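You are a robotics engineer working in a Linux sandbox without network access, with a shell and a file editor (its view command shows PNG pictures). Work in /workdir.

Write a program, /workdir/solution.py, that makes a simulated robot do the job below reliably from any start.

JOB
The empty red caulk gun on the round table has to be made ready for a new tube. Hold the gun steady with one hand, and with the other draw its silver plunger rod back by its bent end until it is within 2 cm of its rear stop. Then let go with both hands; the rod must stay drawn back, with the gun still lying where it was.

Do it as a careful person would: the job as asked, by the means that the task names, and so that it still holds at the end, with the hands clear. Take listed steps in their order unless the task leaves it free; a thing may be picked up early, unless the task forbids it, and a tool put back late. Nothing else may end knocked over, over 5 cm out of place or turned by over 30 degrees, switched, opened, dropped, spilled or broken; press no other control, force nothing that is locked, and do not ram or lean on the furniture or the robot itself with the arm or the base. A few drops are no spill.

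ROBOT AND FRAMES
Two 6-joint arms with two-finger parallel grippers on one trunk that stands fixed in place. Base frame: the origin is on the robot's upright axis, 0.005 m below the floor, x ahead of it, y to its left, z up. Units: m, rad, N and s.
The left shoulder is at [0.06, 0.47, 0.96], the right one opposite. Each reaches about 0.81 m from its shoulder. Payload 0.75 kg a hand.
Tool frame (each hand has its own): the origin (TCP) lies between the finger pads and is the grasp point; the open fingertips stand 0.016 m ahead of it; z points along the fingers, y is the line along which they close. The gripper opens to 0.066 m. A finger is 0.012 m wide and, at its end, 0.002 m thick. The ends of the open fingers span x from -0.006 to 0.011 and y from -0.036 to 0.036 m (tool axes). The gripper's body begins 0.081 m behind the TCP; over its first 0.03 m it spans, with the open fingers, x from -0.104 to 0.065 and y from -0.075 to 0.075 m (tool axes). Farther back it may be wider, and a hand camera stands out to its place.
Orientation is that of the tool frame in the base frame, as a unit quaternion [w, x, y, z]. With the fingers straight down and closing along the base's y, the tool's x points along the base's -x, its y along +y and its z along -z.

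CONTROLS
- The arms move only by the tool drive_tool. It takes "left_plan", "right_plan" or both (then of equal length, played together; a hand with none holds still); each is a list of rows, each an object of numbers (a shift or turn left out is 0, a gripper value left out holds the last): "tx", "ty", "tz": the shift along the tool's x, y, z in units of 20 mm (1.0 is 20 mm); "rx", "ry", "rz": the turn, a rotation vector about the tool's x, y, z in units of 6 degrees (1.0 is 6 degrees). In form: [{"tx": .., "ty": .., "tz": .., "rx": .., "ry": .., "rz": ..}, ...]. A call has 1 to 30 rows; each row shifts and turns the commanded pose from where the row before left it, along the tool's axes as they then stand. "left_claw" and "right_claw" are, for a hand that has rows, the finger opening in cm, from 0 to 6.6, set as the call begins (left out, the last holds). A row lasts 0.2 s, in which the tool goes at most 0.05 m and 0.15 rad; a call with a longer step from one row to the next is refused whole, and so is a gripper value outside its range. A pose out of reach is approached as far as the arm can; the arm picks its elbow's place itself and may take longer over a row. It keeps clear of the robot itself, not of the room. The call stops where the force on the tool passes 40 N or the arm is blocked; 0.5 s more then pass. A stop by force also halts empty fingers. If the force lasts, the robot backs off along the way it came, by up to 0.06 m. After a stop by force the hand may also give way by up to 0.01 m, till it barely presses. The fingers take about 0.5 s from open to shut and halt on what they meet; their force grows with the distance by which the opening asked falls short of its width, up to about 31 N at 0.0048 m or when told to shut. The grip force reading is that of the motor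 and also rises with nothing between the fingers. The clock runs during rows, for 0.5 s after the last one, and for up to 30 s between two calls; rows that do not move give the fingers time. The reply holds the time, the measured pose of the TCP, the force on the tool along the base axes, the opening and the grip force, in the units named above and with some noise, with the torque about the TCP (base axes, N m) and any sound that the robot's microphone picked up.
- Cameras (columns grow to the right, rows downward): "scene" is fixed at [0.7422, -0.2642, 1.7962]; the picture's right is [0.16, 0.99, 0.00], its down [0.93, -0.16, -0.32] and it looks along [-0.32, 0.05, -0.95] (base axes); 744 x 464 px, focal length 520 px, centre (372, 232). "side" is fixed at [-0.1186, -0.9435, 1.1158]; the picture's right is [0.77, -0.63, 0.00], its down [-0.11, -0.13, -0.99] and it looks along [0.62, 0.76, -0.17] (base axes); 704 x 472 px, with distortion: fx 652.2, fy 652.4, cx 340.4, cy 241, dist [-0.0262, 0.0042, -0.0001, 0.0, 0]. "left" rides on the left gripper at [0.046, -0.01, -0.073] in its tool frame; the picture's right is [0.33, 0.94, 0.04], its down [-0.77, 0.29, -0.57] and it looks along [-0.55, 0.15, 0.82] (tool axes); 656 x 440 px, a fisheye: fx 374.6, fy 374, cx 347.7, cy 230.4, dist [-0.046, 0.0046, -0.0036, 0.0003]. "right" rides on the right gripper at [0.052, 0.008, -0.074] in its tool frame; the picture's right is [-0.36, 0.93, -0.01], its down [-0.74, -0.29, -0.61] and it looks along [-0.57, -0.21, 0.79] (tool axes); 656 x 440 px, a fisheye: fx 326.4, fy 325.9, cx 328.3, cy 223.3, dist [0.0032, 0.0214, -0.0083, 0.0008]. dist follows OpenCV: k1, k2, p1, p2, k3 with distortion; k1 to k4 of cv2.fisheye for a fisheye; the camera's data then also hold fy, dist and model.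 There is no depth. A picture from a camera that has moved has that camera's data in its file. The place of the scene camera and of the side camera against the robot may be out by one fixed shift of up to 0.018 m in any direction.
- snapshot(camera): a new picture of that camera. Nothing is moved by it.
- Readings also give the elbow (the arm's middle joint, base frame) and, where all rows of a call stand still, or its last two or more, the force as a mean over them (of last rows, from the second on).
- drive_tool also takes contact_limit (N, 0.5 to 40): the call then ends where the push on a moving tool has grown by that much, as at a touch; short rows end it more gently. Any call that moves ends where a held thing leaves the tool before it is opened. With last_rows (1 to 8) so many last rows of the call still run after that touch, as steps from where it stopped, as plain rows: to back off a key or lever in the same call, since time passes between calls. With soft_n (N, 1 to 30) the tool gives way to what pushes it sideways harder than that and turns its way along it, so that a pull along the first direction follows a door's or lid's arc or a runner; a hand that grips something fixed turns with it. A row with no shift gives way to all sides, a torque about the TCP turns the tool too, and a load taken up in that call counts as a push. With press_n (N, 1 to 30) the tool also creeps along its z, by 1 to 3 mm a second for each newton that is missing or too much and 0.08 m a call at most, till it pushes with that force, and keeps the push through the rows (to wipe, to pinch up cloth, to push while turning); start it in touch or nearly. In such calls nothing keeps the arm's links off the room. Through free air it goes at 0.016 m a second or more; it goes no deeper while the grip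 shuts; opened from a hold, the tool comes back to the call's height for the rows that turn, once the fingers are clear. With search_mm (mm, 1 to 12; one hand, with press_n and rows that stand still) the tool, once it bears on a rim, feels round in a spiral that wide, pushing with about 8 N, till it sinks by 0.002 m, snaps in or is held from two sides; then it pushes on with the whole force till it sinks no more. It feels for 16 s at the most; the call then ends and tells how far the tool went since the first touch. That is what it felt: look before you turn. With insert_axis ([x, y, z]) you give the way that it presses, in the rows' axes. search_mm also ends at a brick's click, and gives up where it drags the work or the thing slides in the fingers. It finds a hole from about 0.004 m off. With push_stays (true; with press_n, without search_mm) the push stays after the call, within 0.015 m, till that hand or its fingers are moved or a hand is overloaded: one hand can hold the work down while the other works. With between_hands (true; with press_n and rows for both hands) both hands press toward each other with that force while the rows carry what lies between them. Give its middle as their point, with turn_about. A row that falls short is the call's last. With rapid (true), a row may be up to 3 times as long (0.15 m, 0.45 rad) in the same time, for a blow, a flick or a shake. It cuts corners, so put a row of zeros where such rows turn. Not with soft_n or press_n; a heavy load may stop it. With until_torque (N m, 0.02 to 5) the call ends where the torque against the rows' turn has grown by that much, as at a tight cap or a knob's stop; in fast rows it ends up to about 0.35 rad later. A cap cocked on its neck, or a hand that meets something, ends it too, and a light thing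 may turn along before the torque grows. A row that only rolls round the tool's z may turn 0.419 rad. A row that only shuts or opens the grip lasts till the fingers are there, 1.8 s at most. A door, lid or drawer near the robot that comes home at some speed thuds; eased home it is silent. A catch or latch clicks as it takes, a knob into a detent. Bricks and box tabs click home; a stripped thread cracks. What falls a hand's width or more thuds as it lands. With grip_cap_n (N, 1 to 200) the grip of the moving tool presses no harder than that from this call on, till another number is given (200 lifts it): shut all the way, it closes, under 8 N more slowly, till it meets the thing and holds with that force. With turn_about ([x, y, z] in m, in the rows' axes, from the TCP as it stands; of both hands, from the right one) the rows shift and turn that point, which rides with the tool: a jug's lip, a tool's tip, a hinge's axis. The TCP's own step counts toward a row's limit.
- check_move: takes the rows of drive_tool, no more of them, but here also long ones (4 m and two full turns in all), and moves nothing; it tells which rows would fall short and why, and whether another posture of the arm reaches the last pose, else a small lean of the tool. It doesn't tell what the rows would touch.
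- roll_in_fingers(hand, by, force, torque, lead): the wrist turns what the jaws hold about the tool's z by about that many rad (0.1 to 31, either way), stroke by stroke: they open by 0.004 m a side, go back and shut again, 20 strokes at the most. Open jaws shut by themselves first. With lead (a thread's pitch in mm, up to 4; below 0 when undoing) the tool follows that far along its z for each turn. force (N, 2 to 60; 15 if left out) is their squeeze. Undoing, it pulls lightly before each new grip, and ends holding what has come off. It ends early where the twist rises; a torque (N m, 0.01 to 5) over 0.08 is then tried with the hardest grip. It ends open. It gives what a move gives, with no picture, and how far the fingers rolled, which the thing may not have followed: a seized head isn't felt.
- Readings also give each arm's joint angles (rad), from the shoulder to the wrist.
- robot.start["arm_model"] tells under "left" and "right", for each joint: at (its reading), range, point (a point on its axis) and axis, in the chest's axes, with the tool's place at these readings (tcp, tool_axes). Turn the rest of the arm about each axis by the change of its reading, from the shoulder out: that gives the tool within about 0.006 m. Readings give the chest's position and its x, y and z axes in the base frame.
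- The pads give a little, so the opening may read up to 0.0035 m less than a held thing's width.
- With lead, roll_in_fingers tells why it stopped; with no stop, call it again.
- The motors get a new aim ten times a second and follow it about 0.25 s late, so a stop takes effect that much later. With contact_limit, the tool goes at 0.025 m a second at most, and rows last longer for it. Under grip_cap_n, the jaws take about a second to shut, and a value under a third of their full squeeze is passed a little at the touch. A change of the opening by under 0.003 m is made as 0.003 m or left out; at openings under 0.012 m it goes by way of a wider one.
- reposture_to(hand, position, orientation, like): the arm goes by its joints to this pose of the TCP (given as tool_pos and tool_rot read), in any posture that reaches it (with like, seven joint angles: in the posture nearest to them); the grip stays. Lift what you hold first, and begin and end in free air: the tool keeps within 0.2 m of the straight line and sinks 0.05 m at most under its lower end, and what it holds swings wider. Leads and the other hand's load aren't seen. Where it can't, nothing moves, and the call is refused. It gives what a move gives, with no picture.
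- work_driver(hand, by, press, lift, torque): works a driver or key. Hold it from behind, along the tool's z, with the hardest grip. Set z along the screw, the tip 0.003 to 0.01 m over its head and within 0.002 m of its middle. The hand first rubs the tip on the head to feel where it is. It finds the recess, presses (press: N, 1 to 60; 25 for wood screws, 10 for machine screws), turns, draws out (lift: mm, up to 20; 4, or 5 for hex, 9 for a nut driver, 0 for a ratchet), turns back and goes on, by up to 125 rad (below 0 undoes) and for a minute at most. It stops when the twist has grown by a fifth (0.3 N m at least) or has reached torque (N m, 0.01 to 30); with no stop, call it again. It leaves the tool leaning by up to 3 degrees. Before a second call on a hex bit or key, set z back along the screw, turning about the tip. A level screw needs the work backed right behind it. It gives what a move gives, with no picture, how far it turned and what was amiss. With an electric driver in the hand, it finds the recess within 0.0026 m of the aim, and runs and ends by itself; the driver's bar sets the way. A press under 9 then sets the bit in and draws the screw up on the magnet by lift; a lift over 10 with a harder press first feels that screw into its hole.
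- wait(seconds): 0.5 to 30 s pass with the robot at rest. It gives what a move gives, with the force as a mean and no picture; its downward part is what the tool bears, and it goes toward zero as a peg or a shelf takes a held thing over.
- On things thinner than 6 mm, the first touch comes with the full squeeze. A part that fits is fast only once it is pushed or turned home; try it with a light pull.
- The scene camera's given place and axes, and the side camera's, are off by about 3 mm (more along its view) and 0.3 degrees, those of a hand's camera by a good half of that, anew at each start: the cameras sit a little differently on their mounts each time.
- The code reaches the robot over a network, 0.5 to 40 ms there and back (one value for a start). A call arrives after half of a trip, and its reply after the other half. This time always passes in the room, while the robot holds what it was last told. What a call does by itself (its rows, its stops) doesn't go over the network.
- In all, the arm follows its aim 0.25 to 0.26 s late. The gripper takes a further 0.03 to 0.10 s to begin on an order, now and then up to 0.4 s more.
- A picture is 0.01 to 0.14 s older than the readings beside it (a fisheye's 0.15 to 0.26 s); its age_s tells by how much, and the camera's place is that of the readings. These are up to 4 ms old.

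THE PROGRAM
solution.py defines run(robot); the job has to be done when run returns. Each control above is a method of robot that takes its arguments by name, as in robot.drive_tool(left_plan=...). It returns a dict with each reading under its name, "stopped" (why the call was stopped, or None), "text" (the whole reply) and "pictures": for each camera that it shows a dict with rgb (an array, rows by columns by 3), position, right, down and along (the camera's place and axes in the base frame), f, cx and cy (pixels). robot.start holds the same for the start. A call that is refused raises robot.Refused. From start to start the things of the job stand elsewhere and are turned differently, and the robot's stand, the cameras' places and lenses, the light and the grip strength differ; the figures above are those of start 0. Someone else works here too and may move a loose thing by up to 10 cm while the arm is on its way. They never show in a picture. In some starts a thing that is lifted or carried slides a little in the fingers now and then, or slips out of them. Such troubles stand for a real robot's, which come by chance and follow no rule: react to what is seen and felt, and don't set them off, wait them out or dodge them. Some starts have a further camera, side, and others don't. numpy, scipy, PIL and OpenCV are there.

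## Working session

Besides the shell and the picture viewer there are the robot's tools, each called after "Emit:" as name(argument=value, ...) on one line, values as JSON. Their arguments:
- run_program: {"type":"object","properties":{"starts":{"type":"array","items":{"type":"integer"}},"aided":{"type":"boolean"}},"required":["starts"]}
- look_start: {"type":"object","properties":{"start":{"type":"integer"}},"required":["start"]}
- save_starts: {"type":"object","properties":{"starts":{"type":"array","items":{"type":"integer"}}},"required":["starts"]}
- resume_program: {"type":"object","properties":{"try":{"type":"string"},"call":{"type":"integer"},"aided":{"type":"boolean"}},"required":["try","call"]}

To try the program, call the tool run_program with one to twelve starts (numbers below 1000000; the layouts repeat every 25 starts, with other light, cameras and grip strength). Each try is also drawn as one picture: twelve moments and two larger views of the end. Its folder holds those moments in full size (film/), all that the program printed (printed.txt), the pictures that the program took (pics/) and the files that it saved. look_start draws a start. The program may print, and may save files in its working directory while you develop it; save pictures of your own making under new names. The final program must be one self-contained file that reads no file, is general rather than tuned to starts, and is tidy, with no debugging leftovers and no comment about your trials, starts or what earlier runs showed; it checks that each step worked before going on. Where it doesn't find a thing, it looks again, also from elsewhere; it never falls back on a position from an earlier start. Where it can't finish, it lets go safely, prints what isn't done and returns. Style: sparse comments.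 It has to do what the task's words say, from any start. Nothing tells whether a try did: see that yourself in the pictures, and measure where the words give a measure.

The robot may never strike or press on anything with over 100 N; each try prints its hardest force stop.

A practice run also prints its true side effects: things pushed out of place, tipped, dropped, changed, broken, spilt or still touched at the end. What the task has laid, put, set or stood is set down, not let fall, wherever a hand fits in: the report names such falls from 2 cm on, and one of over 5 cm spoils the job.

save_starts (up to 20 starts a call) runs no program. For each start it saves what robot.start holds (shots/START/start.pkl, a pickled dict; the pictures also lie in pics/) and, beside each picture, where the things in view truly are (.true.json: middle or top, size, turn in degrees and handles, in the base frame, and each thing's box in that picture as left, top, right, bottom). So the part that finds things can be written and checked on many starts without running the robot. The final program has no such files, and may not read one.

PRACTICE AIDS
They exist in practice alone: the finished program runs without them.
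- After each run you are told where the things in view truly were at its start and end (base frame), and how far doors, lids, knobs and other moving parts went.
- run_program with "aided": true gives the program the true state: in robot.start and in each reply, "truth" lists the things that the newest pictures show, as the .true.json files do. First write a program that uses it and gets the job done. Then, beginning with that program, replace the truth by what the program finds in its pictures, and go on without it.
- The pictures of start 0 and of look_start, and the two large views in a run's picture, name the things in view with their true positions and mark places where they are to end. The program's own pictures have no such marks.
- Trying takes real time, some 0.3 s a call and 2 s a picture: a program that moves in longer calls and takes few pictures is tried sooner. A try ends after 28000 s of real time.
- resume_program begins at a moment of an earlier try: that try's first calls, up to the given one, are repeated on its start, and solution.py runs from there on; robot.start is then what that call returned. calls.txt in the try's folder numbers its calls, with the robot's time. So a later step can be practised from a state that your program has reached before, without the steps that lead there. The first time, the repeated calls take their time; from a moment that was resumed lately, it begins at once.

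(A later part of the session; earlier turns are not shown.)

Emit:
run_program(starts=[368274,957689,103869,948048,961859,652422,83742,364710,78821,914528,220687,476994])

```text
start 368274: the program ran to its end; ended at 74 s after 42 calls; force stops 0; side effects: none; picture: runs/029_start368274/film.png
truly, at the start (base frame, m): red caulk gun middle [0.514, -0.087, 0.754], turned -63.0 degrees; red caulk gun rod middle [0.527, -0.021, 0.754], slid to 0.12 (shut 0.0, open 0.16); red caulk gun trigger middle [0.455, -0.03, 0.754], turned to -0.0 degrees (shut 0.0, open 24.0); rag bundle middle [0.661, 0.18, 0.807]; trash bag roll middle [0.684, 0.086, 0.8], turned -84.0 degrees; rag box middle [0.675, 0.133, 0.787], turned -85.0 degrees
truly, at the end (base frame, m): red caulk gun middle [0.513, -0.084, 0.754], turned -63.0 degrees; red caulk gun rod middle [0.473, 0.086, 0.754], slid to 0.0032 (shut 0.0, open 0.16); tape measure middle [0.644, -0.339, 0.743], turned -45.0 degrees
truly, parts that move: red caulk gun rod slides from 0 (shut) to 160 (open) mm: 120 at the start, 3.2 to 120 on the way, 3.2 at the end; red caulk gun trigger turns from 0 (shut) to 24 (open) degrees: -0 at the start, -0 to -0 on the way, -0 at the end

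start 957689: the program ran to its end; ended at 83 s after 44 calls; force stops 0; side effects: none; picture: runs/029_start957689/film.png
truly, at the start (base frame, m): red caulk gun middle [0.541, -0.176, 0.754], turned 33.0 degrees; red caulk gun rod middle [0.474, -0.169, 0.754], slid to 0.12 (shut 0.0, open 0.16); red caulk gun trigger middle [0.491, -0.24, 0.754], turned to -0.0 degrees (shut 0.0, open 24.0); tape measure middle [0.594, -0.353, 0.743], turned -50.0 degrees; trash bag roll middle [0.676, 0.066, 0.799], turned -90.0 degrees; lid middle [0.738, -0.354, 0.95], turned -12.0 degrees; rag bundle middle [0.662, 0.162, 0.807]; rag box middle [0.671, 0.114, 0.786], turned -90.0 degrees; motor oil bottle middle [0.738, -0.354, 0.841], turned -12.0 degrees
truly, at the end (base frame, m): red caulk gun middle [0.538, -0.179, 0.754], turned 33.0 degrees; red caulk gun rod middle [0.378, -0.231, 0.754], slid to 0.0094 (shut 0.0, open 0.16); red caulk gun trigger middle [0.488, -0.243, 0.754], turned to -0.0 degrees (shut 0.0, open 24.0); tape measure middle [0.594, -0.353, 0.743], turned -50.0 degrees; lid middle [0.738, -0.354, 0.95], turned -12.0 degrees
truly, parts that move: red caulk gun rod slides from 0 (shut) to 160 (open) mm: 120 at the start, 9.4 to 120 on the way, 9.4 at the end; red caulk gun trigger turns from 0 (shut) to 24 (open) degrees: -0 at the start, -0 to -0 on the way, -0 at the end

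start 103869: the program ran to its end; ended at 88 s after 48 calls; force stops 0; side effects: none; picture: runs/029_start103869/film.png
truly, at the start (base frame, m): red caulk gun middle [0.564, 0.011, 0.767], turned 130.0 degrees; red caulk gun rod middle [0.566, -0.056, 0.767], slid to 0.12 (shut 0.0, open 0.16); tape measure middle [0.655, -0.279, 0.754], turned -45.0 degrees; lid middle [0.798, -0.266, 0.963], turned -7.0 degrees; red caulk gun trigger middle [0.635, -0.031, 0.767], turned to -0.0 degrees (shut 0.0, open 24.0); trash bag roll middle [0.698, 0.142, 0.817], turned -85.0 degrees; rag bundle middle [0.672, 0.239, 0.82]; motor oil bottle middle [0.798, -0.266, 0.854], turned -7.0 degrees; rag box middle [0.688, 0.193, 0.804], turned -85.0 degrees; chuck key middle [0.75, -0.184, 0.745], turned 155.0 degrees; service leaflet middle [0.784, -0.288, 0.737], its own corners [[0.709, -0.192, 0.737], [0.668, -0.325, 0.737], [0.86, -0.384, 0.737], [0.9, -0.25, 0.737]], 100% lying open
truly, at the end (base frame, m): red caulk gun middle [0.563, 0.01, 0.767], turned 130.0 degrees; red caulk gun rod middle [0.64, -0.149, 0.767], slid to 0.0012 (shut 0.0, open 0.16); rag bundle middle [0.672, 0.239, 0.82]
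truly, parts that move: red caulk gun rod slides from 0 (shut) to 160 (open) mm: 120 at the start, 1.1 to 120 on the way, 1.2 at the end; red caulk gun trigger turns from 0 (shut) to 24 (open) degrees: -0 at the start, -0 to -0 on the way, -0 at the end

start 948048: the program ran to its end; ended at 78 s after 46 calls; force stops 0; side effects: none; picture: runs/029_start948048/film.png
truly, at the start (base frame, m): red caulk gun middle [0.506, -0.09, 0.759], turned 108.0 degrees; red caulk gun rod middle [0.483, -0.153, 0.759], slid to 0.12 (shut 0.0, open 0.16); tape measure middle [0.604, -0.346, 0.748], turned -49.0 degrees; lid middle [0.748, -0.344, 0.93], turned -11.0 degrees; red caulk gun trigger middle [0.556, -0.155, 0.759], turned to -0.0 degrees (shut 0.0, open 24.0); trash bag roll middle [0.675, 0.074, 0.805], turned -89.0 degrees; motor oil bottle middle [0.748, -0.344, 0.833], turned -11.0 degrees; rag bundle middle [0.659, 0.17, 0.812]; rag box middle [0.67, 0.122, 0.792], turned -89.0 degrees; service leaflet middle [0.732, -0.364, 0.73], its own corners [[0.664, -0.263, 0.73], [0.614, -0.394, 0.73], [0.801, -0.465, 0.73], [0.851, -0.334, 0.729]], 100% lying open; chuck key middle [0.705, -0.259, 0.737], turned 151.0 degrees
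truly, at the end (base frame, m): red caulk gun middle [0.498, -0.093, 0.759], turned 106.0 degrees; red caulk gun rod middle [0.506, -0.27, 0.759], slid to 0.0 (shut 0.0, open 0.16); red caulk gun trigger middle [0.546, -0.159, 0.759], turned to -0.0 degrees (shut 0.0, open 24.0); tape measure middle [0.604, -0.346, 0.748], turned -49.0 degrees; lid middle [0.748, -0.344, 0.93], turned -11.0 degrees; rag bundle middle [0.659, 0.17, 0.812]
truly, parts that move: red caulk gun rod slides from 0 (shut) to 160 (open) mm: 120 at the start, -0 to 120 on the way, 0 at the end; red caulk gun trigger turns from 0 (shut) to 24 (open) degrees: -0 at the start, -0 to -0 on the way, -0 at the end

start 961859: the program ran to its end; ended at 78 s after 42 calls; force stops 0; side effects: none; picture: runs/029_start961859/film.png
truly, at the start (base frame, m): red caulk gun middle [0.52, -0.189, 0.765], turned 26.0 degrees; red caulk gun rod middle [0.454, -0.174, 0.765], slid to 0.12 (shut 0.0, open 0.16); lid middle [0.725, -0.37, 0.941], turned -12.0 degrees; red caulk gun trigger middle [0.462, -0.247, 0.765], turned to -0.0 degrees (shut 0.0, open 24.0); tape measure middle [0.581, -0.371, 0.752], turned -50.0 degrees; motor oil bottle middle [0.725, -0.37, 0.842], turned -12.0 degrees; chuck key middle [0.683, -0.284, 0.743], turned 150.0 degrees; service leaflet middle [0.709, -0.39, 0.735], its own corners [[0.642, -0.288, 0.735], [0.59, -0.419, 0.735], [0.777, -0.492, 0.735], [0.828, -0.362, 0.735]], 100% lying open; trash bag roll middle [0.658, 0.049, 0.81], turned -89.0 degrees; rag bundle middle [0.642, 0.145, 0.818]
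truly, at the end (base frame, m): red caulk gun middle [0.52, -0.191, 0.765], turned 25.0 degrees; red caulk gun rod middle [0.352, -0.224, 0.765], slid to 0.0073 (shut 0.0, open 0.16); red caulk gun trigger middle [0.462, -0.248, 0.765], turned to -0.0 degrees (shut 0.0, open 24.0); tape measure middle [0.581, -0.371, 0.752], turned -50.0 degrees; lid middle [0.725, -0.37, 0.941], turned -12.0 degrees
truly, parts that move: red caulk gun rod slides from 0 (shut) to 160 (open) mm: 120 at the start, 4.5 to 120.3 on the way, 7.3 at the end; red caulk gun trigger turns from 0 (shut) to 24 (open) degrees: -0 at the start, -0 to -0 on the way, -0 at the end

start 652422: the program ran to its end; ended at 81 s after 42 calls; force stops 0; side effects: none; picture: runs/029_start652422/film.png
truly, at the start (base frame, m): red caulk gun middle [0.513, -0.142, 0.752], turned 39.0 degrees; red caulk gun rod middle [0.446, -0.143, 0.752], slid to 0.12 (shut 0.0, open 0.16); red caulk gun trigger middle [0.47, -0.212, 0.752], turned to -0.0 degrees (shut 0.0, open 24.0); trash bag roll middle [0.623, 0.137, 0.793], turned -81.0 degrees; tape measure middle [0.609, -0.293, 0.742], turned -41.0 degrees; rag bundle middle [0.597, 0.227, 0.805]; rag box middle [0.612, 0.18, 0.781], turned -81.0 degrees; lid middle [0.751, -0.271, 0.93], turned -3.0 degrees; motor oil bottle middle [0.751, -0.271, 0.83], turned -3.0 degrees; chuck key middle [0.697, -0.192, 0.73], turned 159.0 degrees
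truly, at the end (base frame, m): red caulk gun middle [0.515, -0.141, 0.752], turned 39.0 degrees; red caulk gun rod middle [0.361, -0.211, 0.752], slid to 0.0089 (shut 0.0, open 0.16); red caulk gun trigger middle [0.472, -0.211, 0.752], turned to -0.0 degrees (shut 0.0, open 24.0); rag bundle middle [0.597, 0.227, 0.805]; tape measure middle [0.609, -0.293, 0.742], turned -41.0 degrees; rag box middle [0.612, 0.18, 0.781], turned -81.0 degrees
truly, parts that move: red caulk gun rod slides from 0 (shut) to 160 (open) mm: 120 at the start, 5.5 to 122.9 on the way, 8.9 at the end; red caulk gun trigger turns from 0 (shut) to 24 (open) degrees: -0 at the start, -0 to -0 on the way, -0 at the end

start 83742: the program ran to its end; ended at 79 s after 46 calls; force stops 0; side effects: none; picture: runs/029_start83742/film.png
truly, at the start (base frame, m): red caulk gun middle [0.558, -0.114, 0.753], turned -19.0 degrees; red caulk gun rod middle [0.522, -0.058, 0.753], slid to 0.12 (shut 0.0, open 0.16); red caulk gun trigger middle [0.476, -0.115, 0.753], turned to -0.0 degrees (shut 0.0, open 24.0); tape measure middle [0.639, -0.35, 0.741], turned -49.0 degrees; lid middle [0.783, -0.348, 0.931], turned -11.0 degrees; rag bundle middle [0.694, 0.166, 0.807]; chuck key middle [0.741, -0.262, 0.731], turned 151.0 degrees; trash bag roll middle [0.712, 0.068, 0.802], turned -89.0 degrees
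truly, at the end (base frame, m): red caulk gun middle [0.559, -0.112, 0.753], turned -19.0 degrees; red caulk gun rod middle [0.416, -0.02, 0.753], slid to 0.0075 (shut 0.0, open 0.16); red caulk gun trigger middle [0.478, -0.113, 0.753], turned to -0.0 degrees (shut 0.0, open 24.0); tape measure middle [0.639, -0.35, 0.741], turned -49.0 degrees
truly, parts that move: red caulk gun rod slides from 0 (shut) to 160 (open) mm: 120 at the start, 7.5 to 121.5 on the way, 7.5 at the end; red caulk gun trigger turns from 0 (shut) to 24 (open) degrees: -0 at the start, -0 to -0 on the way, -0 at the end

start 364710: the program ran to its end; ended at 78 s after 44 calls; force stops 0; side effects: none; picture: runs/029_start364710/film.png
truly, at the start (base frame, m): red caulk gun middle [0.565, -0.091, 0.758], turned 39.0 degrees; red caulk gun rod middle [0.498, -0.092, 0.758], slid to 0.12 (shut 0.0, open 0.16); red caulk gun trigger middle [0.523, -0.161, 0.758], turned to -0.0 degrees (shut 0.0, open 24.0); trash bag roll middle [0.671, 0.159, 0.808], turned -81.0 degrees; rag bundle middle [0.639, 0.254, 0.811]; tape measure middle [0.658, -0.265, 0.746], turned -41.0 degrees; rag box middle [0.659, 0.208, 0.794], turned -81.0 degrees; lid middle [0.8, -0.242, 0.944], turned -3.0 degrees
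truly, at the end (base frame, m): red caulk gun middle [0.563, -0.094, 0.758], turned 39.0 degrees; red caulk gun rod middle [0.41, -0.165, 0.758], slid to 0.0088 (shut 0.0, open 0.16); red caulk gun trigger middle [0.521, -0.164, 0.758], turned to -0.0 degrees (shut 0.0, open 24.0); rag bundle middle [0.639, 0.254, 0.811]
truly, parts that move: red caulk gun rod slides from 0 (shut) to 160 (open) mm: 120 at the start, 5.1 to 120 on the way, 8.8 at the end; red caulk gun trigger turns from 0 (shut) to 24 (open) degrees: -0 at the start, -0 to -0 on the way, -0 at the end

start 78821: the program ran to its end; ended at 77 s after 42 calls; force stops 0; side effects: none; picture: runs/029_start78821/film.png
truly, at the start (base frame, m): red caulk gun middle [0.58, -0.021, 0.761], turned 72.0 degrees; red caulk gun rod middle [0.524, -0.058, 0.761], slid to 0.12 (shut 0.0, open 0.16); red caulk gun trigger middle [0.582, -0.103, 0.761], turned to -0.0 degrees (shut 0.0, open 24.0); tape measure middle [0.692, -0.195, 0.748], turned -38.0 degrees; trash bag roll middle [0.685, 0.235, 0.801], turned -78.0 degrees
truly, at the end (base frame, m): red caulk gun middle [0.578, -0.025, 0.761], turned 72.0 degrees; red caulk gun rod middle [0.486, -0.175, 0.761], slid to 0.0021 (shut 0.0, open 0.16); rag bundle middle [0.655, 0.323, 0.814]
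truly, parts that move: red caulk gun rod slides from 0 (shut) to 160 (open) mm: 120 at the start, 2.1 to 120.2 on the way, 2.1 at the end; red caulk gun trigger turns from 0 (shut) to 24 (open) degrees: -0 at the start, -0 to -0 on the way, -0 at the end

start 914528: the program ran to its end; ended at 84 s after 43 calls; force stops 0; side effects: none; picture: runs/029_start914528/film.png
truly, at the start (base frame, m): red caulk gun middle [0.55, -0.033, 0.748], turned -25.0 degrees; red caulk gun rod middle [0.52, 0.027, 0.754], slid to 0.12 (shut 0.0, open 0.16); red caulk gun trigger middle [0.469, -0.024, 0.741], turned to -0.0 degrees (shut 0.0, open 24.0); rag bundle middle [0.678, 0.282, 0.808]
truly, at the end (base frame, m): red caulk gun middle [0.546, -0.029, 0.748], turned -25.0 degrees; red caulk gun rod middle [0.414, 0.08, 0.752], slid to 0.0064 (shut 0.0, open 0.16); rag bundle middle [0.678, 0.282, 0.808]
truly, parts that move: red caulk gun rod slides from 0 (shut) to 160 (open) mm: 120 at the start, 6.4 to 124.3 on the way, 6.4 at the end; red caulk gun trigger turns from 0 (shut) to 24 (open) degrees: -0 at the start, -0 to -0 on the way, -0 at the end

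start 220687: the program ran to its end; ended at 75 s after 42 calls; force stops 0; side effects: none; picture: runs/029_start220687/film.png
truly, at the start (base frame, m): red caulk gun middle [0.552, -0.145, 0.763], turned -31.0 degrees; red caulk gun rod middle [0.528, -0.082, 0.763], slid to 0.12 (shut 0.0, open 0.16); red caulk gun trigger middle [0.472, -0.128, 0.763], turned to -0.0 degrees (shut 0.0, open 24.0); tape measure middle [0.663, -0.356, 0.751], turned -43.0 degrees; lid middle [0.806, -0.34, 0.939], turned -5.0 degrees; motor oil bottle middle [0.806, -0.34, 0.84], turned -5.0 degrees; chuck key middle [0.755, -0.259, 0.741], turned 157.0 degrees; service leaflet middle [0.792, -0.362, 0.733], its own corners [[0.714, -0.268, 0.733], [0.678, -0.403, 0.733], [0.871, -0.456, 0.733], [0.907, -0.321, 0.733]], 100% lying open
truly, at the end (base frame, m): red caulk gun middle [0.55, -0.143, 0.763], turned -31.0 degrees; red caulk gun rod middle [0.424, -0.017, 0.763], slid to 0.0 (shut 0.0, open 0.16); red caulk gun trigger middle [0.469, -0.126, 0.763], turned to -0.0 degrees (shut 0.0, open 24.0)
truly, parts that move: red caulk gun rod slides from 0 (shut) to 160 (open) mm: 120 at the start, -0 to 120.1 on the way, 0 at the end; red caulk gun trigger turns from 0 (shut) to 24 (open) degrees: -0 at the start, -0 to -0 on the way, -0 at the end

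start 476994: the program ran to its end; ended at 81 s after 44 calls; force stops 0; side effects: none; picture: runs/029_start476994/film.png
truly, at the start (base frame, m): red caulk gun middle [0.564, 0.011, 0.767], turned 130.0 degrees; red caulk gun rod middle [0.566, -0.056, 0.767], slid to 0.12 (shut 0.0, open 0.16); red caulk gun trigger middle [0.635, -0.031, 0.767], turned to -0.0 degrees (shut 0.0, open 24.0); trash bag roll middle [0.698, 0.143, 0.817], turned -85.0 degrees; rag bundle middle [0.672, 0.24, 0.82]; rag box middle [0.688, 0.193, 0.804], turned -85.0 degrees
truly, at the end (base frame, m): red caulk gun middle [0.563, 0.009, 0.767], turned 129.0 degrees; red caulk gun rod middle [0.635, -0.146, 0.767], slid to 0.0073 (shut 0.0, open 0.16); rag bundle middle [0.672, 0.24, 0.82]
truly, parts that move: red caulk gun rod slides from 0 (shut) to 160 (open) mm: 120 at the start, 7.3 to 123.3 on the way, 7.3 at the end; red caulk gun trigger turns from 0 (shut) to 24 (open) degrees: -0 at the start, -0 to -0 on the way, -0 at the end
```

Emit:
run_program(starts=[63925,143301,712977,687630,116957,396808,151111,905338,698040,99341,928943,205345])

```text
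start 63925: the program ran to its end; ended at 75 s after 42 calls; force stops 0; side effects: none; picture: runs/030_start63925/film.png
truly, at the start (base frame, m): red caulk gun middle [0.59, -0.004, 0.764], turned -39.0 degrees; red caulk gun rod middle [0.575, 0.061, 0.764], slid to 0.12 (shut 0.0, open 0.16); red caulk gun trigger middle [0.513, 0.023, 0.764], turned to -0.0 degrees (shut 0.0, open 24.0); rag bundle middle [0.687, 0.258, 0.818]; rag box middle [0.706, 0.213, 0.801], turned -81.0 degrees; trash bag roll middle [0.719, 0.164, 0.815], turned -81.0 degrees
truly, at the end (base frame, m): red caulk gun middle [0.591, -0.004, 0.764], turned -39.0 degrees; red caulk gun rod middle [0.485, 0.136, 0.764], slid to 0.0024 (shut 0.0, open 0.16); rag bundle middle [0.687, 0.258, 0.818]
truly, parts that move: red caulk gun rod slides from 0 (shut) to 160 (open) mm: 120 at the start, 2.4 to 120.9 on the way, 2.4 at the end; red caulk gun trigger turns from 0 (shut) to 24 (open) degrees: -0 at the start, -0 to -0 on the way, -0 at the end

start 143301: the program ran to its end; ended at 74 s after 42 calls; force stops 0; side effects: none; picture: runs/030_start143301/film.png
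truly, at the start (base frame, m): red caulk gun middle [0.526, -0.086, 0.759], turned -35.0 degrees; red caulk gun rod middle [0.507, -0.021, 0.759], slid to 0.12 (shut 0.0, open 0.16); red caulk gun trigger middle [0.447, -0.064, 0.759], turned to -0.0 degrees (shut 0.0, open 24.0); rag bundle middle [0.666, 0.168, 0.813]; trash bag roll middle [0.682, 0.07, 0.808], turned -90.0 degrees; rag box middle [0.677, 0.12, 0.795], turned -90.0 degrees
truly, at the end (base frame, m): red caulk gun middle [0.525, -0.085, 0.759], turned -35.0 degrees; red caulk gun rod middle [0.411, 0.046, 0.759], slid to 0.0037 (shut 0.0, open 0.16); tape measure middle [0.6, -0.347, 0.747], turned -50.0 degrees; red caulk gun trigger middle [0.447, -0.063, 0.759], turned to -0.0 degrees (shut 0.0, open 24.0); lid middle [0.744, -0.347, 0.953], turned -12.0 degrees
truly, parts that move: red caulk gun rod slides from 0 (shut) to 160 (open) mm: 120 at the start, 3.7 to 120 on the way, 3.7 at the end; red caulk gun trigger turns from 0 (shut) to 24 (open) degrees: -0 at the start, -0 to -0 on the way, -0 at the end

start 712977: the program ran to its end; ended at 75 s after 42 calls; force stops 0; side effects: none; picture: runs/030_start712977/film.png
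truly, at the start (base frame, m): red caulk gun middle [0.592, -0.026, 0.763], turned -40.0 degrees; red caulk gun rod middle [0.578, 0.039, 0.763], slid to 0.12 (shut 0.0, open 0.16); rag bundle middle [0.685, 0.24, 0.816]; red caulk gun trigger middle [0.515, 0.002, 0.763], turned to -0.0 degrees (shut 0.0, open 24.0); rag box middle [0.704, 0.195, 0.797], turned -80.0 degrees; trash bag roll middle [0.718, 0.147, 0.81], turned -79.0 degrees
truly, at the end (base frame, m): red caulk gun middle [0.593, -0.027, 0.763], turned -39.0 degrees; red caulk gun rod middle [0.488, 0.113, 0.763], slid to 0.0027 (shut 0.0, open 0.16); rag bundle middle [0.685, 0.24, 0.816]
truly, parts that move: red caulk gun rod slides from 0 (shut) to 160 (open) mm: 120 at the start, 2.7 to 120 on the way, 2.7 at the end; red caulk gun trigger turns from 0 (shut) to 24 (open) degrees: -0 at the start, -0 to -0 on the way, -0 at the end

start 687630: the program ran to its end; ended at 76 s after 42 calls; force stops 0; side effects: none; picture: runs/030_start687630/film.png
truly, at the start (base frame, m): red caulk gun middle [0.554, -0.094, 0.756], turned -57.0 degrees; red caulk gun rod middle [0.56, -0.027, 0.756], slid to 0.12 (shut 0.0, open 0.16); red caulk gun trigger middle [0.489, -0.044, 0.756], turned to -0.0 degrees (shut 0.0, open 24.0); rag bundle middle [0.727, 0.114, 0.809]
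truly, at the end (base frame, m): red caulk gun middle [0.553, -0.09, 0.756], turned -57.0 degrees; red caulk gun rod middle [0.496, 0.074, 0.756], slid to 0.0038 (shut 0.0, open 0.16); tape measure middle [0.645, -0.399, 0.743], turned -52.0 degrees
truly, parts that move: red caulk gun rod slides from 0 (shut) to 160 (open) mm: 120 at the start, 3.8 to 120 on the way, 3.8 at the end; red caulk gun trigger turns from 0 (shut) to 24 (open) degrees: -0 at the start, -0 to -0 on the way, -0 at the end

start 116957: the program ran to its end; ended at 77 s after 42 calls; force stops 0; side effects: none; picture: runs/030_start116957/film.png
truly, at the start (base frame, m): red caulk gun middle [0.533, -0.115, 0.746], turned -43.0 degrees; red caulk gun rod middle [0.522, -0.049, 0.752], slid to 0.12 (shut 0.0, open 0.16); red caulk gun trigger middle [0.458, -0.083, 0.739], turned to -0.0 degrees (shut 0.0, open 24.0); tape measure middle [0.654, -0.369, 0.739], turned -49.0 degrees; rag bundle middle [0.708, 0.147, 0.805]; trash bag roll middle [0.726, 0.049, 0.802], turned -89.0 degrees
truly, at the end (base frame, m): red caulk gun middle [0.533, -0.114, 0.746], turned -43.0 degrees; red caulk gun rod middle [0.437, 0.033, 0.749], slid to 0.002 (shut 0.0, open 0.16); red caulk gun trigger middle [0.459, -0.081, 0.739], turned to -0.0 degrees (shut 0.0, open 24.0)
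truly, parts that move: red caulk gun rod slides from 0 (shut) to 160 (open) mm: 120 at the start, 2 to 120 on the way, 2 at the end; red caulk gun trigger turns from 0 (shut) to 24 (open) degrees: -0 at the start, -0 to -0 on the way, -0 at the end

start 396808: the program ran to its end; ended at 74 s after 42 calls; force stops 0; side effects: none; picture: runs/030_start396808/film.png
truly, at the start (base frame, m): red caulk gun middle [0.549, -0.114, 0.759], turned -24.0 degrees; red caulk gun rod middle [0.517, -0.054, 0.759], slid to 0.12 (shut 0.0, open 0.16); red caulk gun trigger middle [0.467, -0.108, 0.759], turned to -0.0 degrees (shut 0.0, open 24.0); tape measure middle [0.66, -0.313, 0.747], turned -44.0 degrees; rag bundle middle [0.673, 0.206, 0.812]; lid middle [0.804, -0.298, 0.938], turned -6.0 degrees
truly, at the end (base frame, m): red caulk gun middle [0.549, -0.114, 0.759], turned -24.0 degrees; red caulk gun rod middle [0.412, -0.007, 0.759], slid to 0.0042 (shut 0.0, open 0.16); red caulk gun trigger middle [0.467, -0.108, 0.759], turned to -0.0 degrees (shut 0.0, open 24.0); rag bundle middle [0.673, 0.206, 0.812]
truly, parts that move: red caulk gun rod slides from 0 (shut) to 160 (open) mm: 120 at the start, 4.2 to 120 on the way, 4.2 at the end; red caulk gun trigger turns from 0 (shut) to 24 (open) degrees: -0 at the start, -0 to -0 on the way, -0 at the end

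start 151111: the program ran to its end; ended at 74 s after 42 calls; force stops 0; side effects: none; picture: runs/030_start151111/film.png
truly, at the start (base frame, m): red caulk gun middle [0.586, -0.143, 0.759], turned -51.0 degrees; red caulk gun rod middle [0.586, -0.076, 0.759], slid to 0.12 (shut 0.0, open 0.16); red caulk gun trigger middle [0.517, -0.1, 0.759], turned to -0.0 degrees (shut 0.0, open 24.0); tape measure middle [0.659, -0.372, 0.747], turned -48.0 degrees
truly, at the end (base frame, m): red caulk gun middle [0.586, -0.142, 0.759], turned -51.0 degrees; red caulk gun rod middle [0.513, 0.016, 0.759], slid to 0.0039 (shut 0.0, open 0.16); red caulk gun trigger middle [0.517, -0.099, 0.759], turned to -0.0 degrees (shut 0.0, open 24.0)
truly, parts that move: red caulk gun rod slides from 0 (shut) to 160 (open) mm: 120 at the start, 3.9 to 120 on the way, 3.9 at the end; red caulk gun trigger turns from 0 (shut) to 24 (open) degrees: -0 at the start, -0 to -0 on the way, -0 at the end

start 905338: the program ran to its end; ended at 72 s after 42 calls; force stops 0; side effects: none; picture: runs/030_start905338/film.png
truly, at the start (base frame, m): red caulk gun middle [0.555, -0.102, 0.749], turned -53.0 degrees; red caulk gun rod middle [0.556, -0.035, 0.749], slid to 0.12 (shut 0.0, open 0.16); red caulk gun trigger middle [0.487, -0.058, 0.749], turned to -0.0 degrees (shut 0.0, open 24.0); rag bundle middle [0.699, 0.223, 0.803]; trash bag roll middle [0.724, 0.128, 0.796], turned -83.0 degrees; rag box middle [0.714, 0.176, 0.783], turned -84.0 degrees
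truly, at the end (base frame, m): red caulk gun middle [0.556, -0.1, 0.749], turned -52.0 degrees; red caulk gun rod middle [0.486, 0.058, 0.749], slid to 0.0052 (shut 0.0, open 0.16)
truly, parts that move: red caulk gun rod slides from 0 (shut) to 160 (open) mm: 120 at the start, 5.2 to 120 on the way, 5.2 at the end; red caulk gun trigger turns from 0 (shut) to 24 (open) degrees: -0 at the start, -0 to -0 on the way, -0 at the end

start 698040: the program ran to its end; ended at 74 s after 42 calls; force stops 0; side effects: none; picture: runs/030_start698040/film.png
truly, at the start (base frame, m): red caulk gun middle [0.573, -0.019, 0.757], turned -34.0 degrees; red caulk gun rod middle [0.552, 0.045, 0.757], slid to 0.12 (shut 0.0, open 0.16); red caulk gun trigger middle [0.494, 0.002, 0.757], turned to -0.0 degrees (shut 0.0, open 24.0)
truly, at the end (base frame, m): red caulk gun middle [0.573, -0.017, 0.757], turned -34.0 degrees; red caulk gun rod middle [0.453, 0.114, 0.757], slid to 0.0 (shut 0.0, open 0.16)
truly, parts that move: red caulk gun rod slides from 0 (shut) to 160 (open) mm: 120 at the start, -0 to 120 on the way, 0 at the end; red caulk gun trigger turns from 0 (shut) to 24 (open) degrees: -0 at the start, -0 to -0 on the way, -0 at the end

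start 99341: the program ran to its end; ended at 77 s after 42 calls; force stops 0; side effects: none; picture: runs/030_start99341/film.png
truly, at the start (base frame, m): red caulk gun middle [0.517, -0.102, 0.755], turned -39.0 degrees; red caulk gun rod middle [0.502, -0.037, 0.762], slid to 0.12 (shut 0.0, open 0.16); red caulk gun trigger middle [0.441, -0.074, 0.749], turned to -0.0 degrees (shut 0.0, open 24.0); tape measure middle [0.663, -0.345, 0.75], turned -44.0 degrees; rag bundle middle [0.677, 0.174, 0.815]; trash bag roll middle [0.698, 0.083, 0.802], turned -84.0 degrees; rag box middle [0.689, 0.127, 0.79], turned -84.0 degrees; chuck key middle [0.756, -0.249, 0.74], turned 156.0 degrees
truly, at the end (base frame, m): red caulk gun middle [0.515, -0.1, 0.755], turned -40.0 degrees; red caulk gun rod middle [0.41, 0.041, 0.759], slid to 0.0014 (shut 0.0, open 0.16); red caulk gun trigger middle [0.438, -0.071, 0.749], turned to -0.0 degrees (shut 0.0, open 24.0)
truly, parts that move: red caulk gun rod slides from 0 (shut) to 160 (open) mm: 120 at the start, 1.4 to 120 on the way, 1.4 at the end; red caulk gun trigger turns from 0 (shut) to 24 (open) degrees: -0 at the start, -0 to -0 on the way, -0 at the end

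start 928943: the program ran to its end; ended at 85 s after 44 calls; force stops 0; side effects: none; picture: runs/030_start928943/film.png
truly, at the start (base frame, m): red caulk gun middle [0.534, -0.022, 0.757], turned -45.0 degrees; red caulk gun rod middle [0.526, 0.045, 0.757], slid to 0.12 (shut 0.0, open 0.16); red caulk gun trigger middle [0.46, 0.013, 0.757], turned to -0.0 degrees (shut 0.0, open 24.0); rag bundle middle [0.611, 0.265, 0.811]; trash bag roll middle [0.646, 0.172, 0.806], turned -79.0 degrees; rag box middle [0.631, 0.22, 0.792], turned -79.0 degrees; tape measure middle [0.648, -0.253, 0.745], turned -39.0 degrees
truly, at the end (base frame, m): red caulk gun middle [0.534, -0.022, 0.757], turned -44.0 degrees; red caulk gun rod middle [0.442, 0.127, 0.757], slid to 0.0023 (shut 0.0, open 0.16); rag bundle middle [0.611, 0.265, 0.811]; rag box middle [0.631, 0.22, 0.792], turned -79.0 degrees; trash bag roll middle [0.646, 0.172, 0.806], turned -79.0 degrees
truly, parts that move: red caulk gun rod slides from 0 (shut) to 160 (open) mm: 120 at the start, 2.3 to 122 on the way, 2.3 at the end; red caulk gun trigger turns from 0 (shut) to 24 (open) degrees: -0 at the start, -0 to -0 on the way, -0 at the end

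start 205345: the program ran to its end; ended at 75 s after 42 calls; force stops 0; side effects: none; picture: runs/030_start205345/film.png
truly, at the start (base frame, m): red caulk gun middle [0.554, -0.081, 0.759], turned -49.0 degrees; red caulk gun rod middle [0.551, -0.014, 0.759], slid to 0.12 (shut 0.0, open 0.16); red caulk gun trigger middle [0.483, -0.041, 0.759], turned to -0.0 degrees (shut 0.0, open 24.0); tape measure middle [0.67, -0.313, 0.748], turned -43.0 degrees; rag bundle middle [0.669, 0.207, 0.812]; trash bag roll middle [0.695, 0.113, 0.804], turned -82.0 degrees; chuck key middle [0.761, -0.214, 0.737], turned 157.0 degrees; rag box middle [0.684, 0.16, 0.791], turned -83.0 degrees; lid middle [0.813, -0.294, 0.939], turned -5.0 degrees
truly, at the end (base frame, m): red caulk gun middle [0.553, -0.079, 0.759], turned -49.0 degrees; red caulk gun rod middle [0.474, 0.075, 0.759], slid to 0.0044 (shut 0.0, open 0.16); rag bundle middle [0.669, 0.207, 0.812]
truly, parts that move: red caulk gun rod slides from 0 (shut) to 160 (open) mm: 120 at the start, 4.4 to 120 on the way, 4.4 at the end; red caulk gun trigger turns from 0 (shut) to 24 (open) degrees: -0 at the start, -0 to -0 on the way, -0 at the end
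```

Emit:
run_program(starts=[214,550004,610006,420019,730044,810069,290094,340023,570048,660014,770039,880009])

```text
start 214: the program ran to its end; ended at 171 s after 81 calls; force stops 0; side effects: none; picture: runs/031_start214/film.png
truly, at the start (base frame, m): red caulk gun middle [0.541, -0.175, 0.754], turned 33.0 degrees; red caulk gun rod middle [0.474, -0.169, 0.754], slid to 0.12 (shut 0.0, open 0.16); red caulk gun trigger middle [0.491, -0.24, 0.754], turned to -0.0 degrees (shut 0.0, open 24.0); lid middle [0.738, -0.354, 0.95], turned -12.0 degrees; tape measure middle [0.594, -0.353, 0.743], turned -50.0 degrees; trash bag roll middle [0.676, 0.066, 0.799], turned -90.0 degrees; rag bundle middle [0.662, 0.162, 0.807]; rag box middle [0.671, 0.114, 0.786], turned -90.0 degrees; motor oil bottle middle [0.738, -0.354, 0.841], turned -12.0 degrees
truly, at the end (base frame, m): red caulk gun middle [0.542, -0.174, 0.754], turned 33.0 degrees; red caulk gun rod middle [0.382, -0.227, 0.754], slid to 0.0089 (shut 0.0, open 0.16); red caulk gun trigger middle [0.492, -0.238, 0.754], turned to -0.0 degrees (shut 0.0, open 24.0); tape measure middle [0.594, -0.353, 0.743], turned -50.0 degrees; lid middle [0.738, -0.354, 0.95], turned -12.0 degrees
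truly, parts that move: red caulk gun rod slides from 0 (shut) to 160 (open) mm: 120 at the start, 5.6 to 121.4 on the way, 8.9 at the end; red caulk gun trigger turns from 0 (shut) to 24 (open) degrees: -0 at the start, -0 to -0 on the way, -0 at the end

start 550004: the program ran to its end; ended at 77 s after 42 calls; force stops 0; side effects: none; picture: runs/031_start550004/film.png
truly, at the start (base frame, m): red caulk gun middle [0.511, 0.012, 0.757], turned -35.0 degrees; red caulk gun rod middle [0.492, 0.076, 0.763], slid to 0.12 (shut 0.0, open 0.16); rag bundle middle [0.64, 0.261, 0.817]; red caulk gun trigger middle [0.433, 0.034, 0.75], turned to -0.0 degrees (shut 0.0, open 24.0); rag box middle [0.661, 0.216, 0.799], turned -78.0 degrees; trash bag roll middle [0.676, 0.168, 0.812], turned -78.0 degrees
truly, at the end (base frame, m): red caulk gun middle [0.51, 0.016, 0.757], turned -35.0 degrees; red caulk gun rod middle [0.396, 0.144, 0.761], slid to 0.0069 (shut 0.0, open 0.16); rag bundle middle [0.64, 0.261, 0.817]; red caulk gun trigger middle [0.431, 0.037, 0.75], turned to -0.0 degrees (shut 0.0, open 24.0)
truly, parts that move: red caulk gun rod slides from 0 (shut) to 160 (open) mm: 120 at the start, 6.9 to 122.8 on the way, 6.9 at the end; red caulk gun trigger turns from 0 (shut) to 24 (open) degrees: -0 at the start, -0 to -0 on the way, -0 at the end

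start 610006: the program ran to its end; ended at 76 s after 42 calls; force stops 0; side effects: none; picture: runs/031_start610006/film.png
truly, at the start (base frame, m): red caulk gun middle [0.507, -0.156, 0.744], turned -49.0 degrees; red caulk gun rod middle [0.503, -0.089, 0.751], slid to 0.12 (shut 0.0, open 0.16); tape measure middle [0.643, -0.393, 0.739], turned -48.0 degrees; red caulk gun trigger middle [0.436, -0.115, 0.738], turned to -0.0 degrees (shut 0.0, open 24.0); lid middle [0.787, -0.387, 0.942], turned -10.0 degrees; motor oil bottle middle [0.787, -0.387, 0.836], turned -10.0 degrees; chuck key middle [0.743, -0.303, 0.729], turned 152.0 degrees; rag bundle middle [0.688, 0.125, 0.804]; service leaflet middle [0.772, -0.408, 0.721], its own corners [[0.701, -0.308, 0.721], [0.654, -0.44, 0.721], [0.842, -0.507, 0.721], [0.89, -0.376, 0.721]], 100% lying open; trash bag roll middle [0.706, 0.029, 0.796], turned -87.0 degrees; rag box middle [0.7, 0.077, 0.783], turned -88.0 degrees; silicone tube middle [0.87, -0.238, 0.863], turned 2.0 degrees
truly, at the end (base frame, m): red caulk gun middle [0.509, -0.154, 0.744], turned -49.0 degrees; red caulk gun rod middle [0.429, 0.0, 0.748], slid to 0.0048 (shut 0.0, open 0.16); red caulk gun trigger middle [0.438, -0.114, 0.738], turned to -0.0 degrees (shut 0.0, open 24.0); tape measure middle [0.643, -0.393, 0.739], turned -48.0 degrees
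truly, parts that move: red caulk gun rod slides from 0 (shut) to 160 (open) mm: 120 at the start, 4.1 to 120.4 on the way, 4.8 at the end; red caulk gun trigger turns from 0 (shut) to 24 (open) degrees: -0 at the start, -0 to -0 on the way, -0 at the end

start 420019: the program ran to its end; ended at 91 s after 47 calls; force stops 0; side effects: none; picture: runs/031_start420019/film.png
truly, at the start (base frame, m): red caulk gun middle [0.564, 0.011, 0.767], turned 130.0 degrees; red caulk gun rod middle [0.566, -0.056, 0.767], slid to 0.12 (shut 0.0, open 0.16); red caulk gun trigger middle [0.635, -0.031, 0.767], turned to -0.0 degrees (shut 0.0, open 24.0); tape measure middle [0.655, -0.279, 0.754], turned -45.0 degrees; trash bag roll middle [0.698, 0.142, 0.817], turned -85.0 degrees; rag bundle middle [0.672, 0.239, 0.82]; rag box middle [0.688, 0.193, 0.804], turned -85.0 degrees; lid middle [0.798, -0.266, 0.963], turned -7.0 degrees; chuck key middle [0.75, -0.184, 0.745], turned 155.0 degrees
truly, at the end (base frame, m): red caulk gun middle [0.566, 0.013, 0.767], turned 130.0 degrees; red caulk gun rod middle [0.644, -0.145, 0.767], slid to 0.0022 (shut 0.0, open 0.16); rag bundle middle [0.672, 0.239, 0.82]
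truly, parts that move: red caulk gun rod slides from 0 (shut) to 160 (open) mm: 120 at the start, 2.2 to 122.7 on the way, 2.2 at the end; red caulk gun trigger turns from 0 (shut) to 24 (open) degrees: -0 at the start, -0 to -0 on the way, -0 at the end

start 730044: the program ran to its end; ended at 86 s after 47 calls; force stops 0; side effects: none; picture: runs/031_start730044/film.png
truly, at the start (base frame, m): red caulk gun middle [0.564, 0.011, 0.767], turned 130.0 degrees; red caulk gun rod middle [0.566, -0.056, 0.767], slid to 0.12 (shut 0.0, open 0.16); tape measure middle [0.655, -0.279, 0.754], turned -45.0 degrees; red caulk gun trigger middle [0.635, -0.031, 0.767], turned to -0.0 degrees (shut 0.0, open 24.0); trash bag roll middle [0.698, 0.142, 0.817], turned -85.0 degrees; rag bundle middle [0.672, 0.239, 0.82]; lid middle [0.798, -0.266, 0.963], turned -7.0 degrees; rag box middle [0.688, 0.193, 0.804], turned -85.0 degrees; motor oil bottle middle [0.798, -0.266, 0.854], turned -7.0 degrees
truly, at the end (base frame, m): red caulk gun middle [0.564, 0.013, 0.767], turned 130.0 degrees; red caulk gun rod middle [0.64, -0.142, 0.767], slid to 0.0046 (shut 0.0, open 0.16); rag bundle middle [0.672, 0.239, 0.82]
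truly, parts that move: red caulk gun rod slides from 0 (shut) to 160 (open) mm: 120 at the start, 4.6 to 122.4 on the way, 4.6 at the end; red caulk gun trigger turns from 0 (shut) to 24 (open) degrees: -0 at the start, -0 to -0 on the way, -0 at the end

start 810069: the program ran to its end; ended at 80 s after 44 calls; force stops 0; side effects: none; picture: runs/031_start810069/film.png
truly, at the start (base frame, m): red caulk gun middle [0.564, 0.011, 0.767], turned 130.0 degrees; red caulk gun rod middle [0.566, -0.056, 0.767], slid to 0.12 (shut 0.0, open 0.16); tape measure middle [0.655, -0.279, 0.754], turned -45.0 degrees; red caulk gun trigger middle [0.635, -0.031, 0.767], turned to -0.0 degrees (shut 0.0, open 24.0); lid middle [0.798, -0.266, 0.963], turned -7.0 degrees
truly, at the end (base frame, m): red caulk gun middle [0.563, 0.008, 0.767], turned 129.0 degrees; red caulk gun rod middle [0.635, -0.149, 0.767], slid to 0.0054 (shut 0.0, open 0.16); rag bundle middle [0.672, 0.24, 0.82]
truly, parts that move: red caulk gun rod slides from 0 (shut) to 160 (open) mm: 120 at the start, 5.4 to 120.3 on the way, 5.4 at the end; red caulk gun trigger turns from 0 (shut) to 24 (open) degrees: -0 at the start, -0 to -0 on the way, -0 at the end

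start 290094: the program ran to its end; ended at 89 s after 48 calls; force stops 0; side effects: none; picture: runs/031_start290094/film.png
truly, at the start (base frame, m): red caulk gun middle [0.564, 0.011, 0.767], turned 130.0 degrees; red caulk gun rod middle [0.566, -0.056, 0.767], slid to 0.12 (shut 0.0, open 0.16); red caulk gun trigger middle [0.635, -0.031, 0.767], turned to -0.0 degrees (shut 0.0, open 24.0); trash bag roll middle [0.698, 0.143, 0.817], turned -85.0 degrees; rag bundle middle [0.672, 0.24, 0.82]; rag box middle [0.688, 0.193, 0.804], turned -85.0 degrees; tape measure middle [0.655, -0.279, 0.754], turned -45.0 degrees
truly, at the end (base frame, m): red caulk gun middle [0.564, 0.014, 0.767], turned 130.0 degrees; red caulk gun rod middle [0.641, -0.142, 0.767], slid to 0.0041 (shut 0.0, open 0.16); rag bundle middle [0.672, 0.24, 0.82]
truly, parts that move: red caulk gun rod slides from 0 (shut) to 160 (open) mm: 120 at the start, 4.1 to 120 on the way, 4.1 at the end; red caulk gun trigger turns from 0 (shut) to 24 (open) degrees: -0 at the start, -0 to -0 on the way, -0 at the end

start 340023: the program ran to its end; ended at 80 s after 48 calls; force stops 0; side effects: none; picture: runs/031_start340023/film.png
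truly, at the start (base frame, m): red caulk gun middle [0.506, -0.09, 0.759], turned 108.0 degrees; red caulk gun rod middle [0.483, -0.153, 0.759], slid to 0.12 (shut 0.0, open 0.16); red caulk gun trigger middle [0.556, -0.155, 0.759], turned to -0.0 degrees (shut 0.0, open 24.0); tape measure middle [0.604, -0.346, 0.748], turned -49.0 degrees; trash bag roll middle [0.675, 0.074, 0.805], turned -89.0 degrees; rag bundle middle [0.659, 0.17, 0.812]; rag box middle [0.67, 0.122, 0.792], turned -89.0 degrees; lid middle [0.748, -0.344, 0.93], turned -11.0 degrees
truly, at the end (base frame, m): red caulk gun middle [0.5, -0.093, 0.759], turned 106.0 degrees; red caulk gun rod middle [0.509, -0.27, 0.759], slid to 0.0 (shut 0.0, open 0.16); tape measure middle [0.604, -0.346, 0.748], turned -49.0 degrees; red caulk gun trigger middle [0.548, -0.159, 0.759], turned to -0.0 degrees (shut 0.0, open 24.0); lid middle [0.748, -0.344, 0.93], turned -11.0 degrees; rag bundle middle [0.659, 0.17, 0.812]
truly, parts that move: red caulk gun rod slides from 0 (shut) to 160 (open) mm: 120 at the start, -0 to 120 on the way, 0 at the end; red caulk gun trigger turns from 0 (shut) to 24 (open) degrees: -0 at the start, -0 to -0 on the way, -0 at the end

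start 570048: the program ran to its end; ended at 76 s after 44 calls; force stops 0; side effects: none; picture: runs/031_start570048/film.png
truly, at the start (base frame, m): red caulk gun middle [0.506, -0.09, 0.759], turned 108.0 degrees; red caulk gun rod middle [0.483, -0.153, 0.759], slid to 0.12 (shut 0.0, open 0.16); tape measure middle [0.604, -0.346, 0.748], turned -49.0 degrees; lid middle [0.748, -0.344, 0.93], turned -11.0 degrees; red caulk gun trigger middle [0.556, -0.155, 0.759], turned to -0.0 degrees (shut 0.0, open 24.0); motor oil bottle middle [0.748, -0.344, 0.833], turned -11.0 degrees; chuck key middle [0.705, -0.259, 0.737], turned 151.0 degrees; service leaflet middle [0.732, -0.364, 0.73], its own corners [[0.664, -0.263, 0.73], [0.614, -0.394, 0.73], [0.801, -0.465, 0.73], [0.851, -0.334, 0.729]], 100% lying open
truly, at the end (base frame, m): red caulk gun middle [0.502, -0.094, 0.759], turned 107.0 degrees; red caulk gun rod middle [0.511, -0.27, 0.759], slid to 0.0023 (shut 0.0, open 0.16); tape measure middle [0.604, -0.346, 0.748], turned -49.0 degrees; red caulk gun trigger middle [0.55, -0.16, 0.759], turned to -0.0 degrees (shut 0.0, open 24.0); lid middle [0.748, -0.344, 0.93], turned -11.0 degrees
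truly, parts that move: red caulk gun rod slides from 0 (shut) to 160 (open) mm: 120 at the start, 2.3 to 121.2 on the way, 2.3 at the end; red caulk gun trigger turns from 0 (shut) to 24 (open) degrees: -0 at the start, -0 to -0 on the way, -0 at the end

start 660014: the program ran to its end; ended at 172 s after 81 calls; force stops 0; side effects: none; picture: runs/031_start660014/film.png
truly, at the start (base frame, m): red caulk gun middle [0.541, -0.175, 0.754], turned 33.0 degrees; red caulk gun rod middle [0.474, -0.169, 0.754], slid to 0.12 (shut 0.0, open 0.16); red caulk gun trigger middle [0.491, -0.24, 0.754], turned to -0.0 degrees (shut 0.0, open 24.0); tape measure middle [0.594, -0.353, 0.743], turned -50.0 degrees; lid middle [0.738, -0.354, 0.95], turned -12.0 degrees; trash bag roll middle [0.676, 0.066, 0.799], turned -90.0 degrees; rag bundle middle [0.662, 0.162, 0.807]; rag box middle [0.671, 0.114, 0.786], turned -90.0 degrees; motor oil bottle middle [0.738, -0.354, 0.841], turned -12.0 degrees
truly, at the end (base frame, m): red caulk gun middle [0.539, -0.171, 0.754], turned 33.0 degrees; red caulk gun rod middle [0.376, -0.226, 0.754], slid to 0.0056 (shut 0.0, open 0.16); red caulk gun trigger middle [0.489, -0.236, 0.754], turned to -0.0 degrees (shut 0.0, open 24.0); tape measure middle [0.594, -0.353, 0.743], turned -50.0 degrees; lid middle [0.738, -0.354, 0.95], turned -12.0 degrees
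truly, parts that move: red caulk gun rod slides from 0 (shut) to 160 (open) mm: 120 at the start, 4.4 to 120 on the way, 5.6 at the end; red caulk gun trigger turns from 0 (shut) to 24 (open) degrees: -0 at the start, -0 to -0 on the way, -0 at the end

start 770039: the program ran to its end; ended at 177 s after 83 calls; force stops 0; side effects: none; picture: runs/031_start770039/film.png
truly, at the start (base frame, m): red caulk gun middle [0.541, -0.175, 0.754], turned 33.0 degrees; red caulk gun rod middle [0.474, -0.169, 0.754], slid to 0.12 (shut 0.0, open 0.16); red caulk gun trigger middle [0.491, -0.24, 0.754], turned to -0.0 degrees (shut 0.0, open 24.0); trash bag roll middle [0.676, 0.066, 0.799], turned -90.0 degrees; rag bundle middle [0.662, 0.162, 0.807]; rag box middle [0.671, 0.114, 0.786], turned -90.0 degrees
truly, at the end (base frame, m): red caulk gun middle [0.538, -0.171, 0.754], turned 32.0 degrees; red caulk gun rod middle [0.377, -0.224, 0.754], slid to 0.0085 (shut 0.0, open 0.16); red caulk gun trigger middle [0.487, -0.235, 0.754], turned to -0.0 degrees (shut 0.0, open 24.0); tape measure middle [0.594, -0.353, 0.743], turned -50.0 degrees; lid middle [0.738, -0.354, 0.95], turned -12.0 degrees
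truly, parts that move: red caulk gun rod slides from 0 (shut) to 160 (open) mm: 120 at the start, 4.9 to 121.9 on the way, 8.5 at the end; red caulk gun trigger turns from 0 (shut) to 24 (open) degrees: -0 at the start, -0 to -0 on the way, -0 at the end

start 880009: the program ran to its end; ended at 117 s after 61 calls; force stops 0; side effects: none; picture: runs/031_start880009/film.png
truly, at the start (base frame, m): red caulk gun middle [0.52, -0.188, 0.765], turned 26.0 degrees; red caulk gun rod middle [0.454, -0.174, 0.765], slid to 0.12 (shut 0.0, open 0.16); red caulk gun trigger middle [0.462, -0.247, 0.765], turned to -0.0 degrees (shut 0.0, open 24.0); tape measure middle [0.581, -0.371, 0.752], turned -49.0 degrees; lid middle [0.725, -0.37, 0.941], turned -11.0 degrees; trash bag roll middle [0.657, 0.049, 0.81], turned -89.0 degrees; rag bundle middle [0.642, 0.145, 0.818]; motor oil bottle middle [0.725, -0.37, 0.842], turned -11.0 degrees
truly, at the end (base frame, m): red caulk gun middle [0.517, -0.191, 0.765], turned 26.0 degrees; red caulk gun rod middle [0.35, -0.225, 0.765], slid to 0.0083 (shut 0.0, open 0.16); red caulk gun trigger middle [0.459, -0.249, 0.765], turned to -0.0 degrees (shut 0.0, open 24.0); tape measure middle [0.581, -0.371, 0.752], turned -49.0 degrees; lid middle [0.725, -0.37, 0.941], turned -11.0 degrees
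truly, parts that move: red caulk gun rod slides from 0 (shut) to 160 (open) mm: 120 at the start, 8.2 to 120 on the way, 8.3 at the end; red caulk gun trigger turns from 0 (shut) to 24 (open) degrees: -0 at the start, -0 to -0 on the way, -0 at the end
```

```bash
cd /workdir; cat runs/029_*/printed.txt runs/03[01]_*/printed.txt | wc -c; awk '{printf "%s%s ",$1,substr($4,1,1)}' runs/031_start880009/calls.txt; echo; ls runs/031_start880009/pics/*.png | xargs -n1 basename | sed 's/.png//' | tr '\n' ' '; echo; cmp solution.py runs/031_start880009/solution.py && echo same; grep -nE "open\(|pickle|imwrite|truth|print\(" solution.py; python - <<'E'
import re,collections,ast
s=open('/workdir/solution.py').read(); c=collections.Counter(re.findall(r'[A-Za-z_]\w*',s)); t=ast.parse(s)
names=[n.name for n in ast.walk(t) if isinstance(n,(ast.FunctionDef,ast.ClassDef))]+[n.id for n in ast.walk(t) if isinstance(n,ast.Name) and isinstance(n.ctx,ast.Store)]
print('unused:',sorted({n for n in names if c[n]==1}), len(s.splitlines()))
E
python -c "
import cv2; cv2.imwrite('/workdir/dev/v.png',cv2.imread('/workdir/runs/031_start880009/film.png')[:600])"
```

```text
0
1d 2d 3s 4d 5d 6s 7d 8s 9d 10s 11s 12d 13s 14d 15s 16d 17s 18d 19d 20d 21d 22s 23d 24d 25s 26d 27s 28d 29s 30s 31d 32s 33d 34s 35d 36s 37d 38d 39s 40d 41s 42d 43s 44d 45s 46d 47s 48d 49d 50d 51d 52d 53d 54d 55d 56d 57d 58d 59d 60d 61s 
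000_left 000_right 000_scene 000_side 003_scene 007_left 009_left 012_left 013_scene 016_left 018_left 020_left 027_scene 031_left 033_left 036_left 037_scene 040_left 042_left 044_scene 048_right 050_right 052_right 055_right 057_right 076_scene 
same
1105:        print("Not done:", undone)
unused: ['run'] 1105
```

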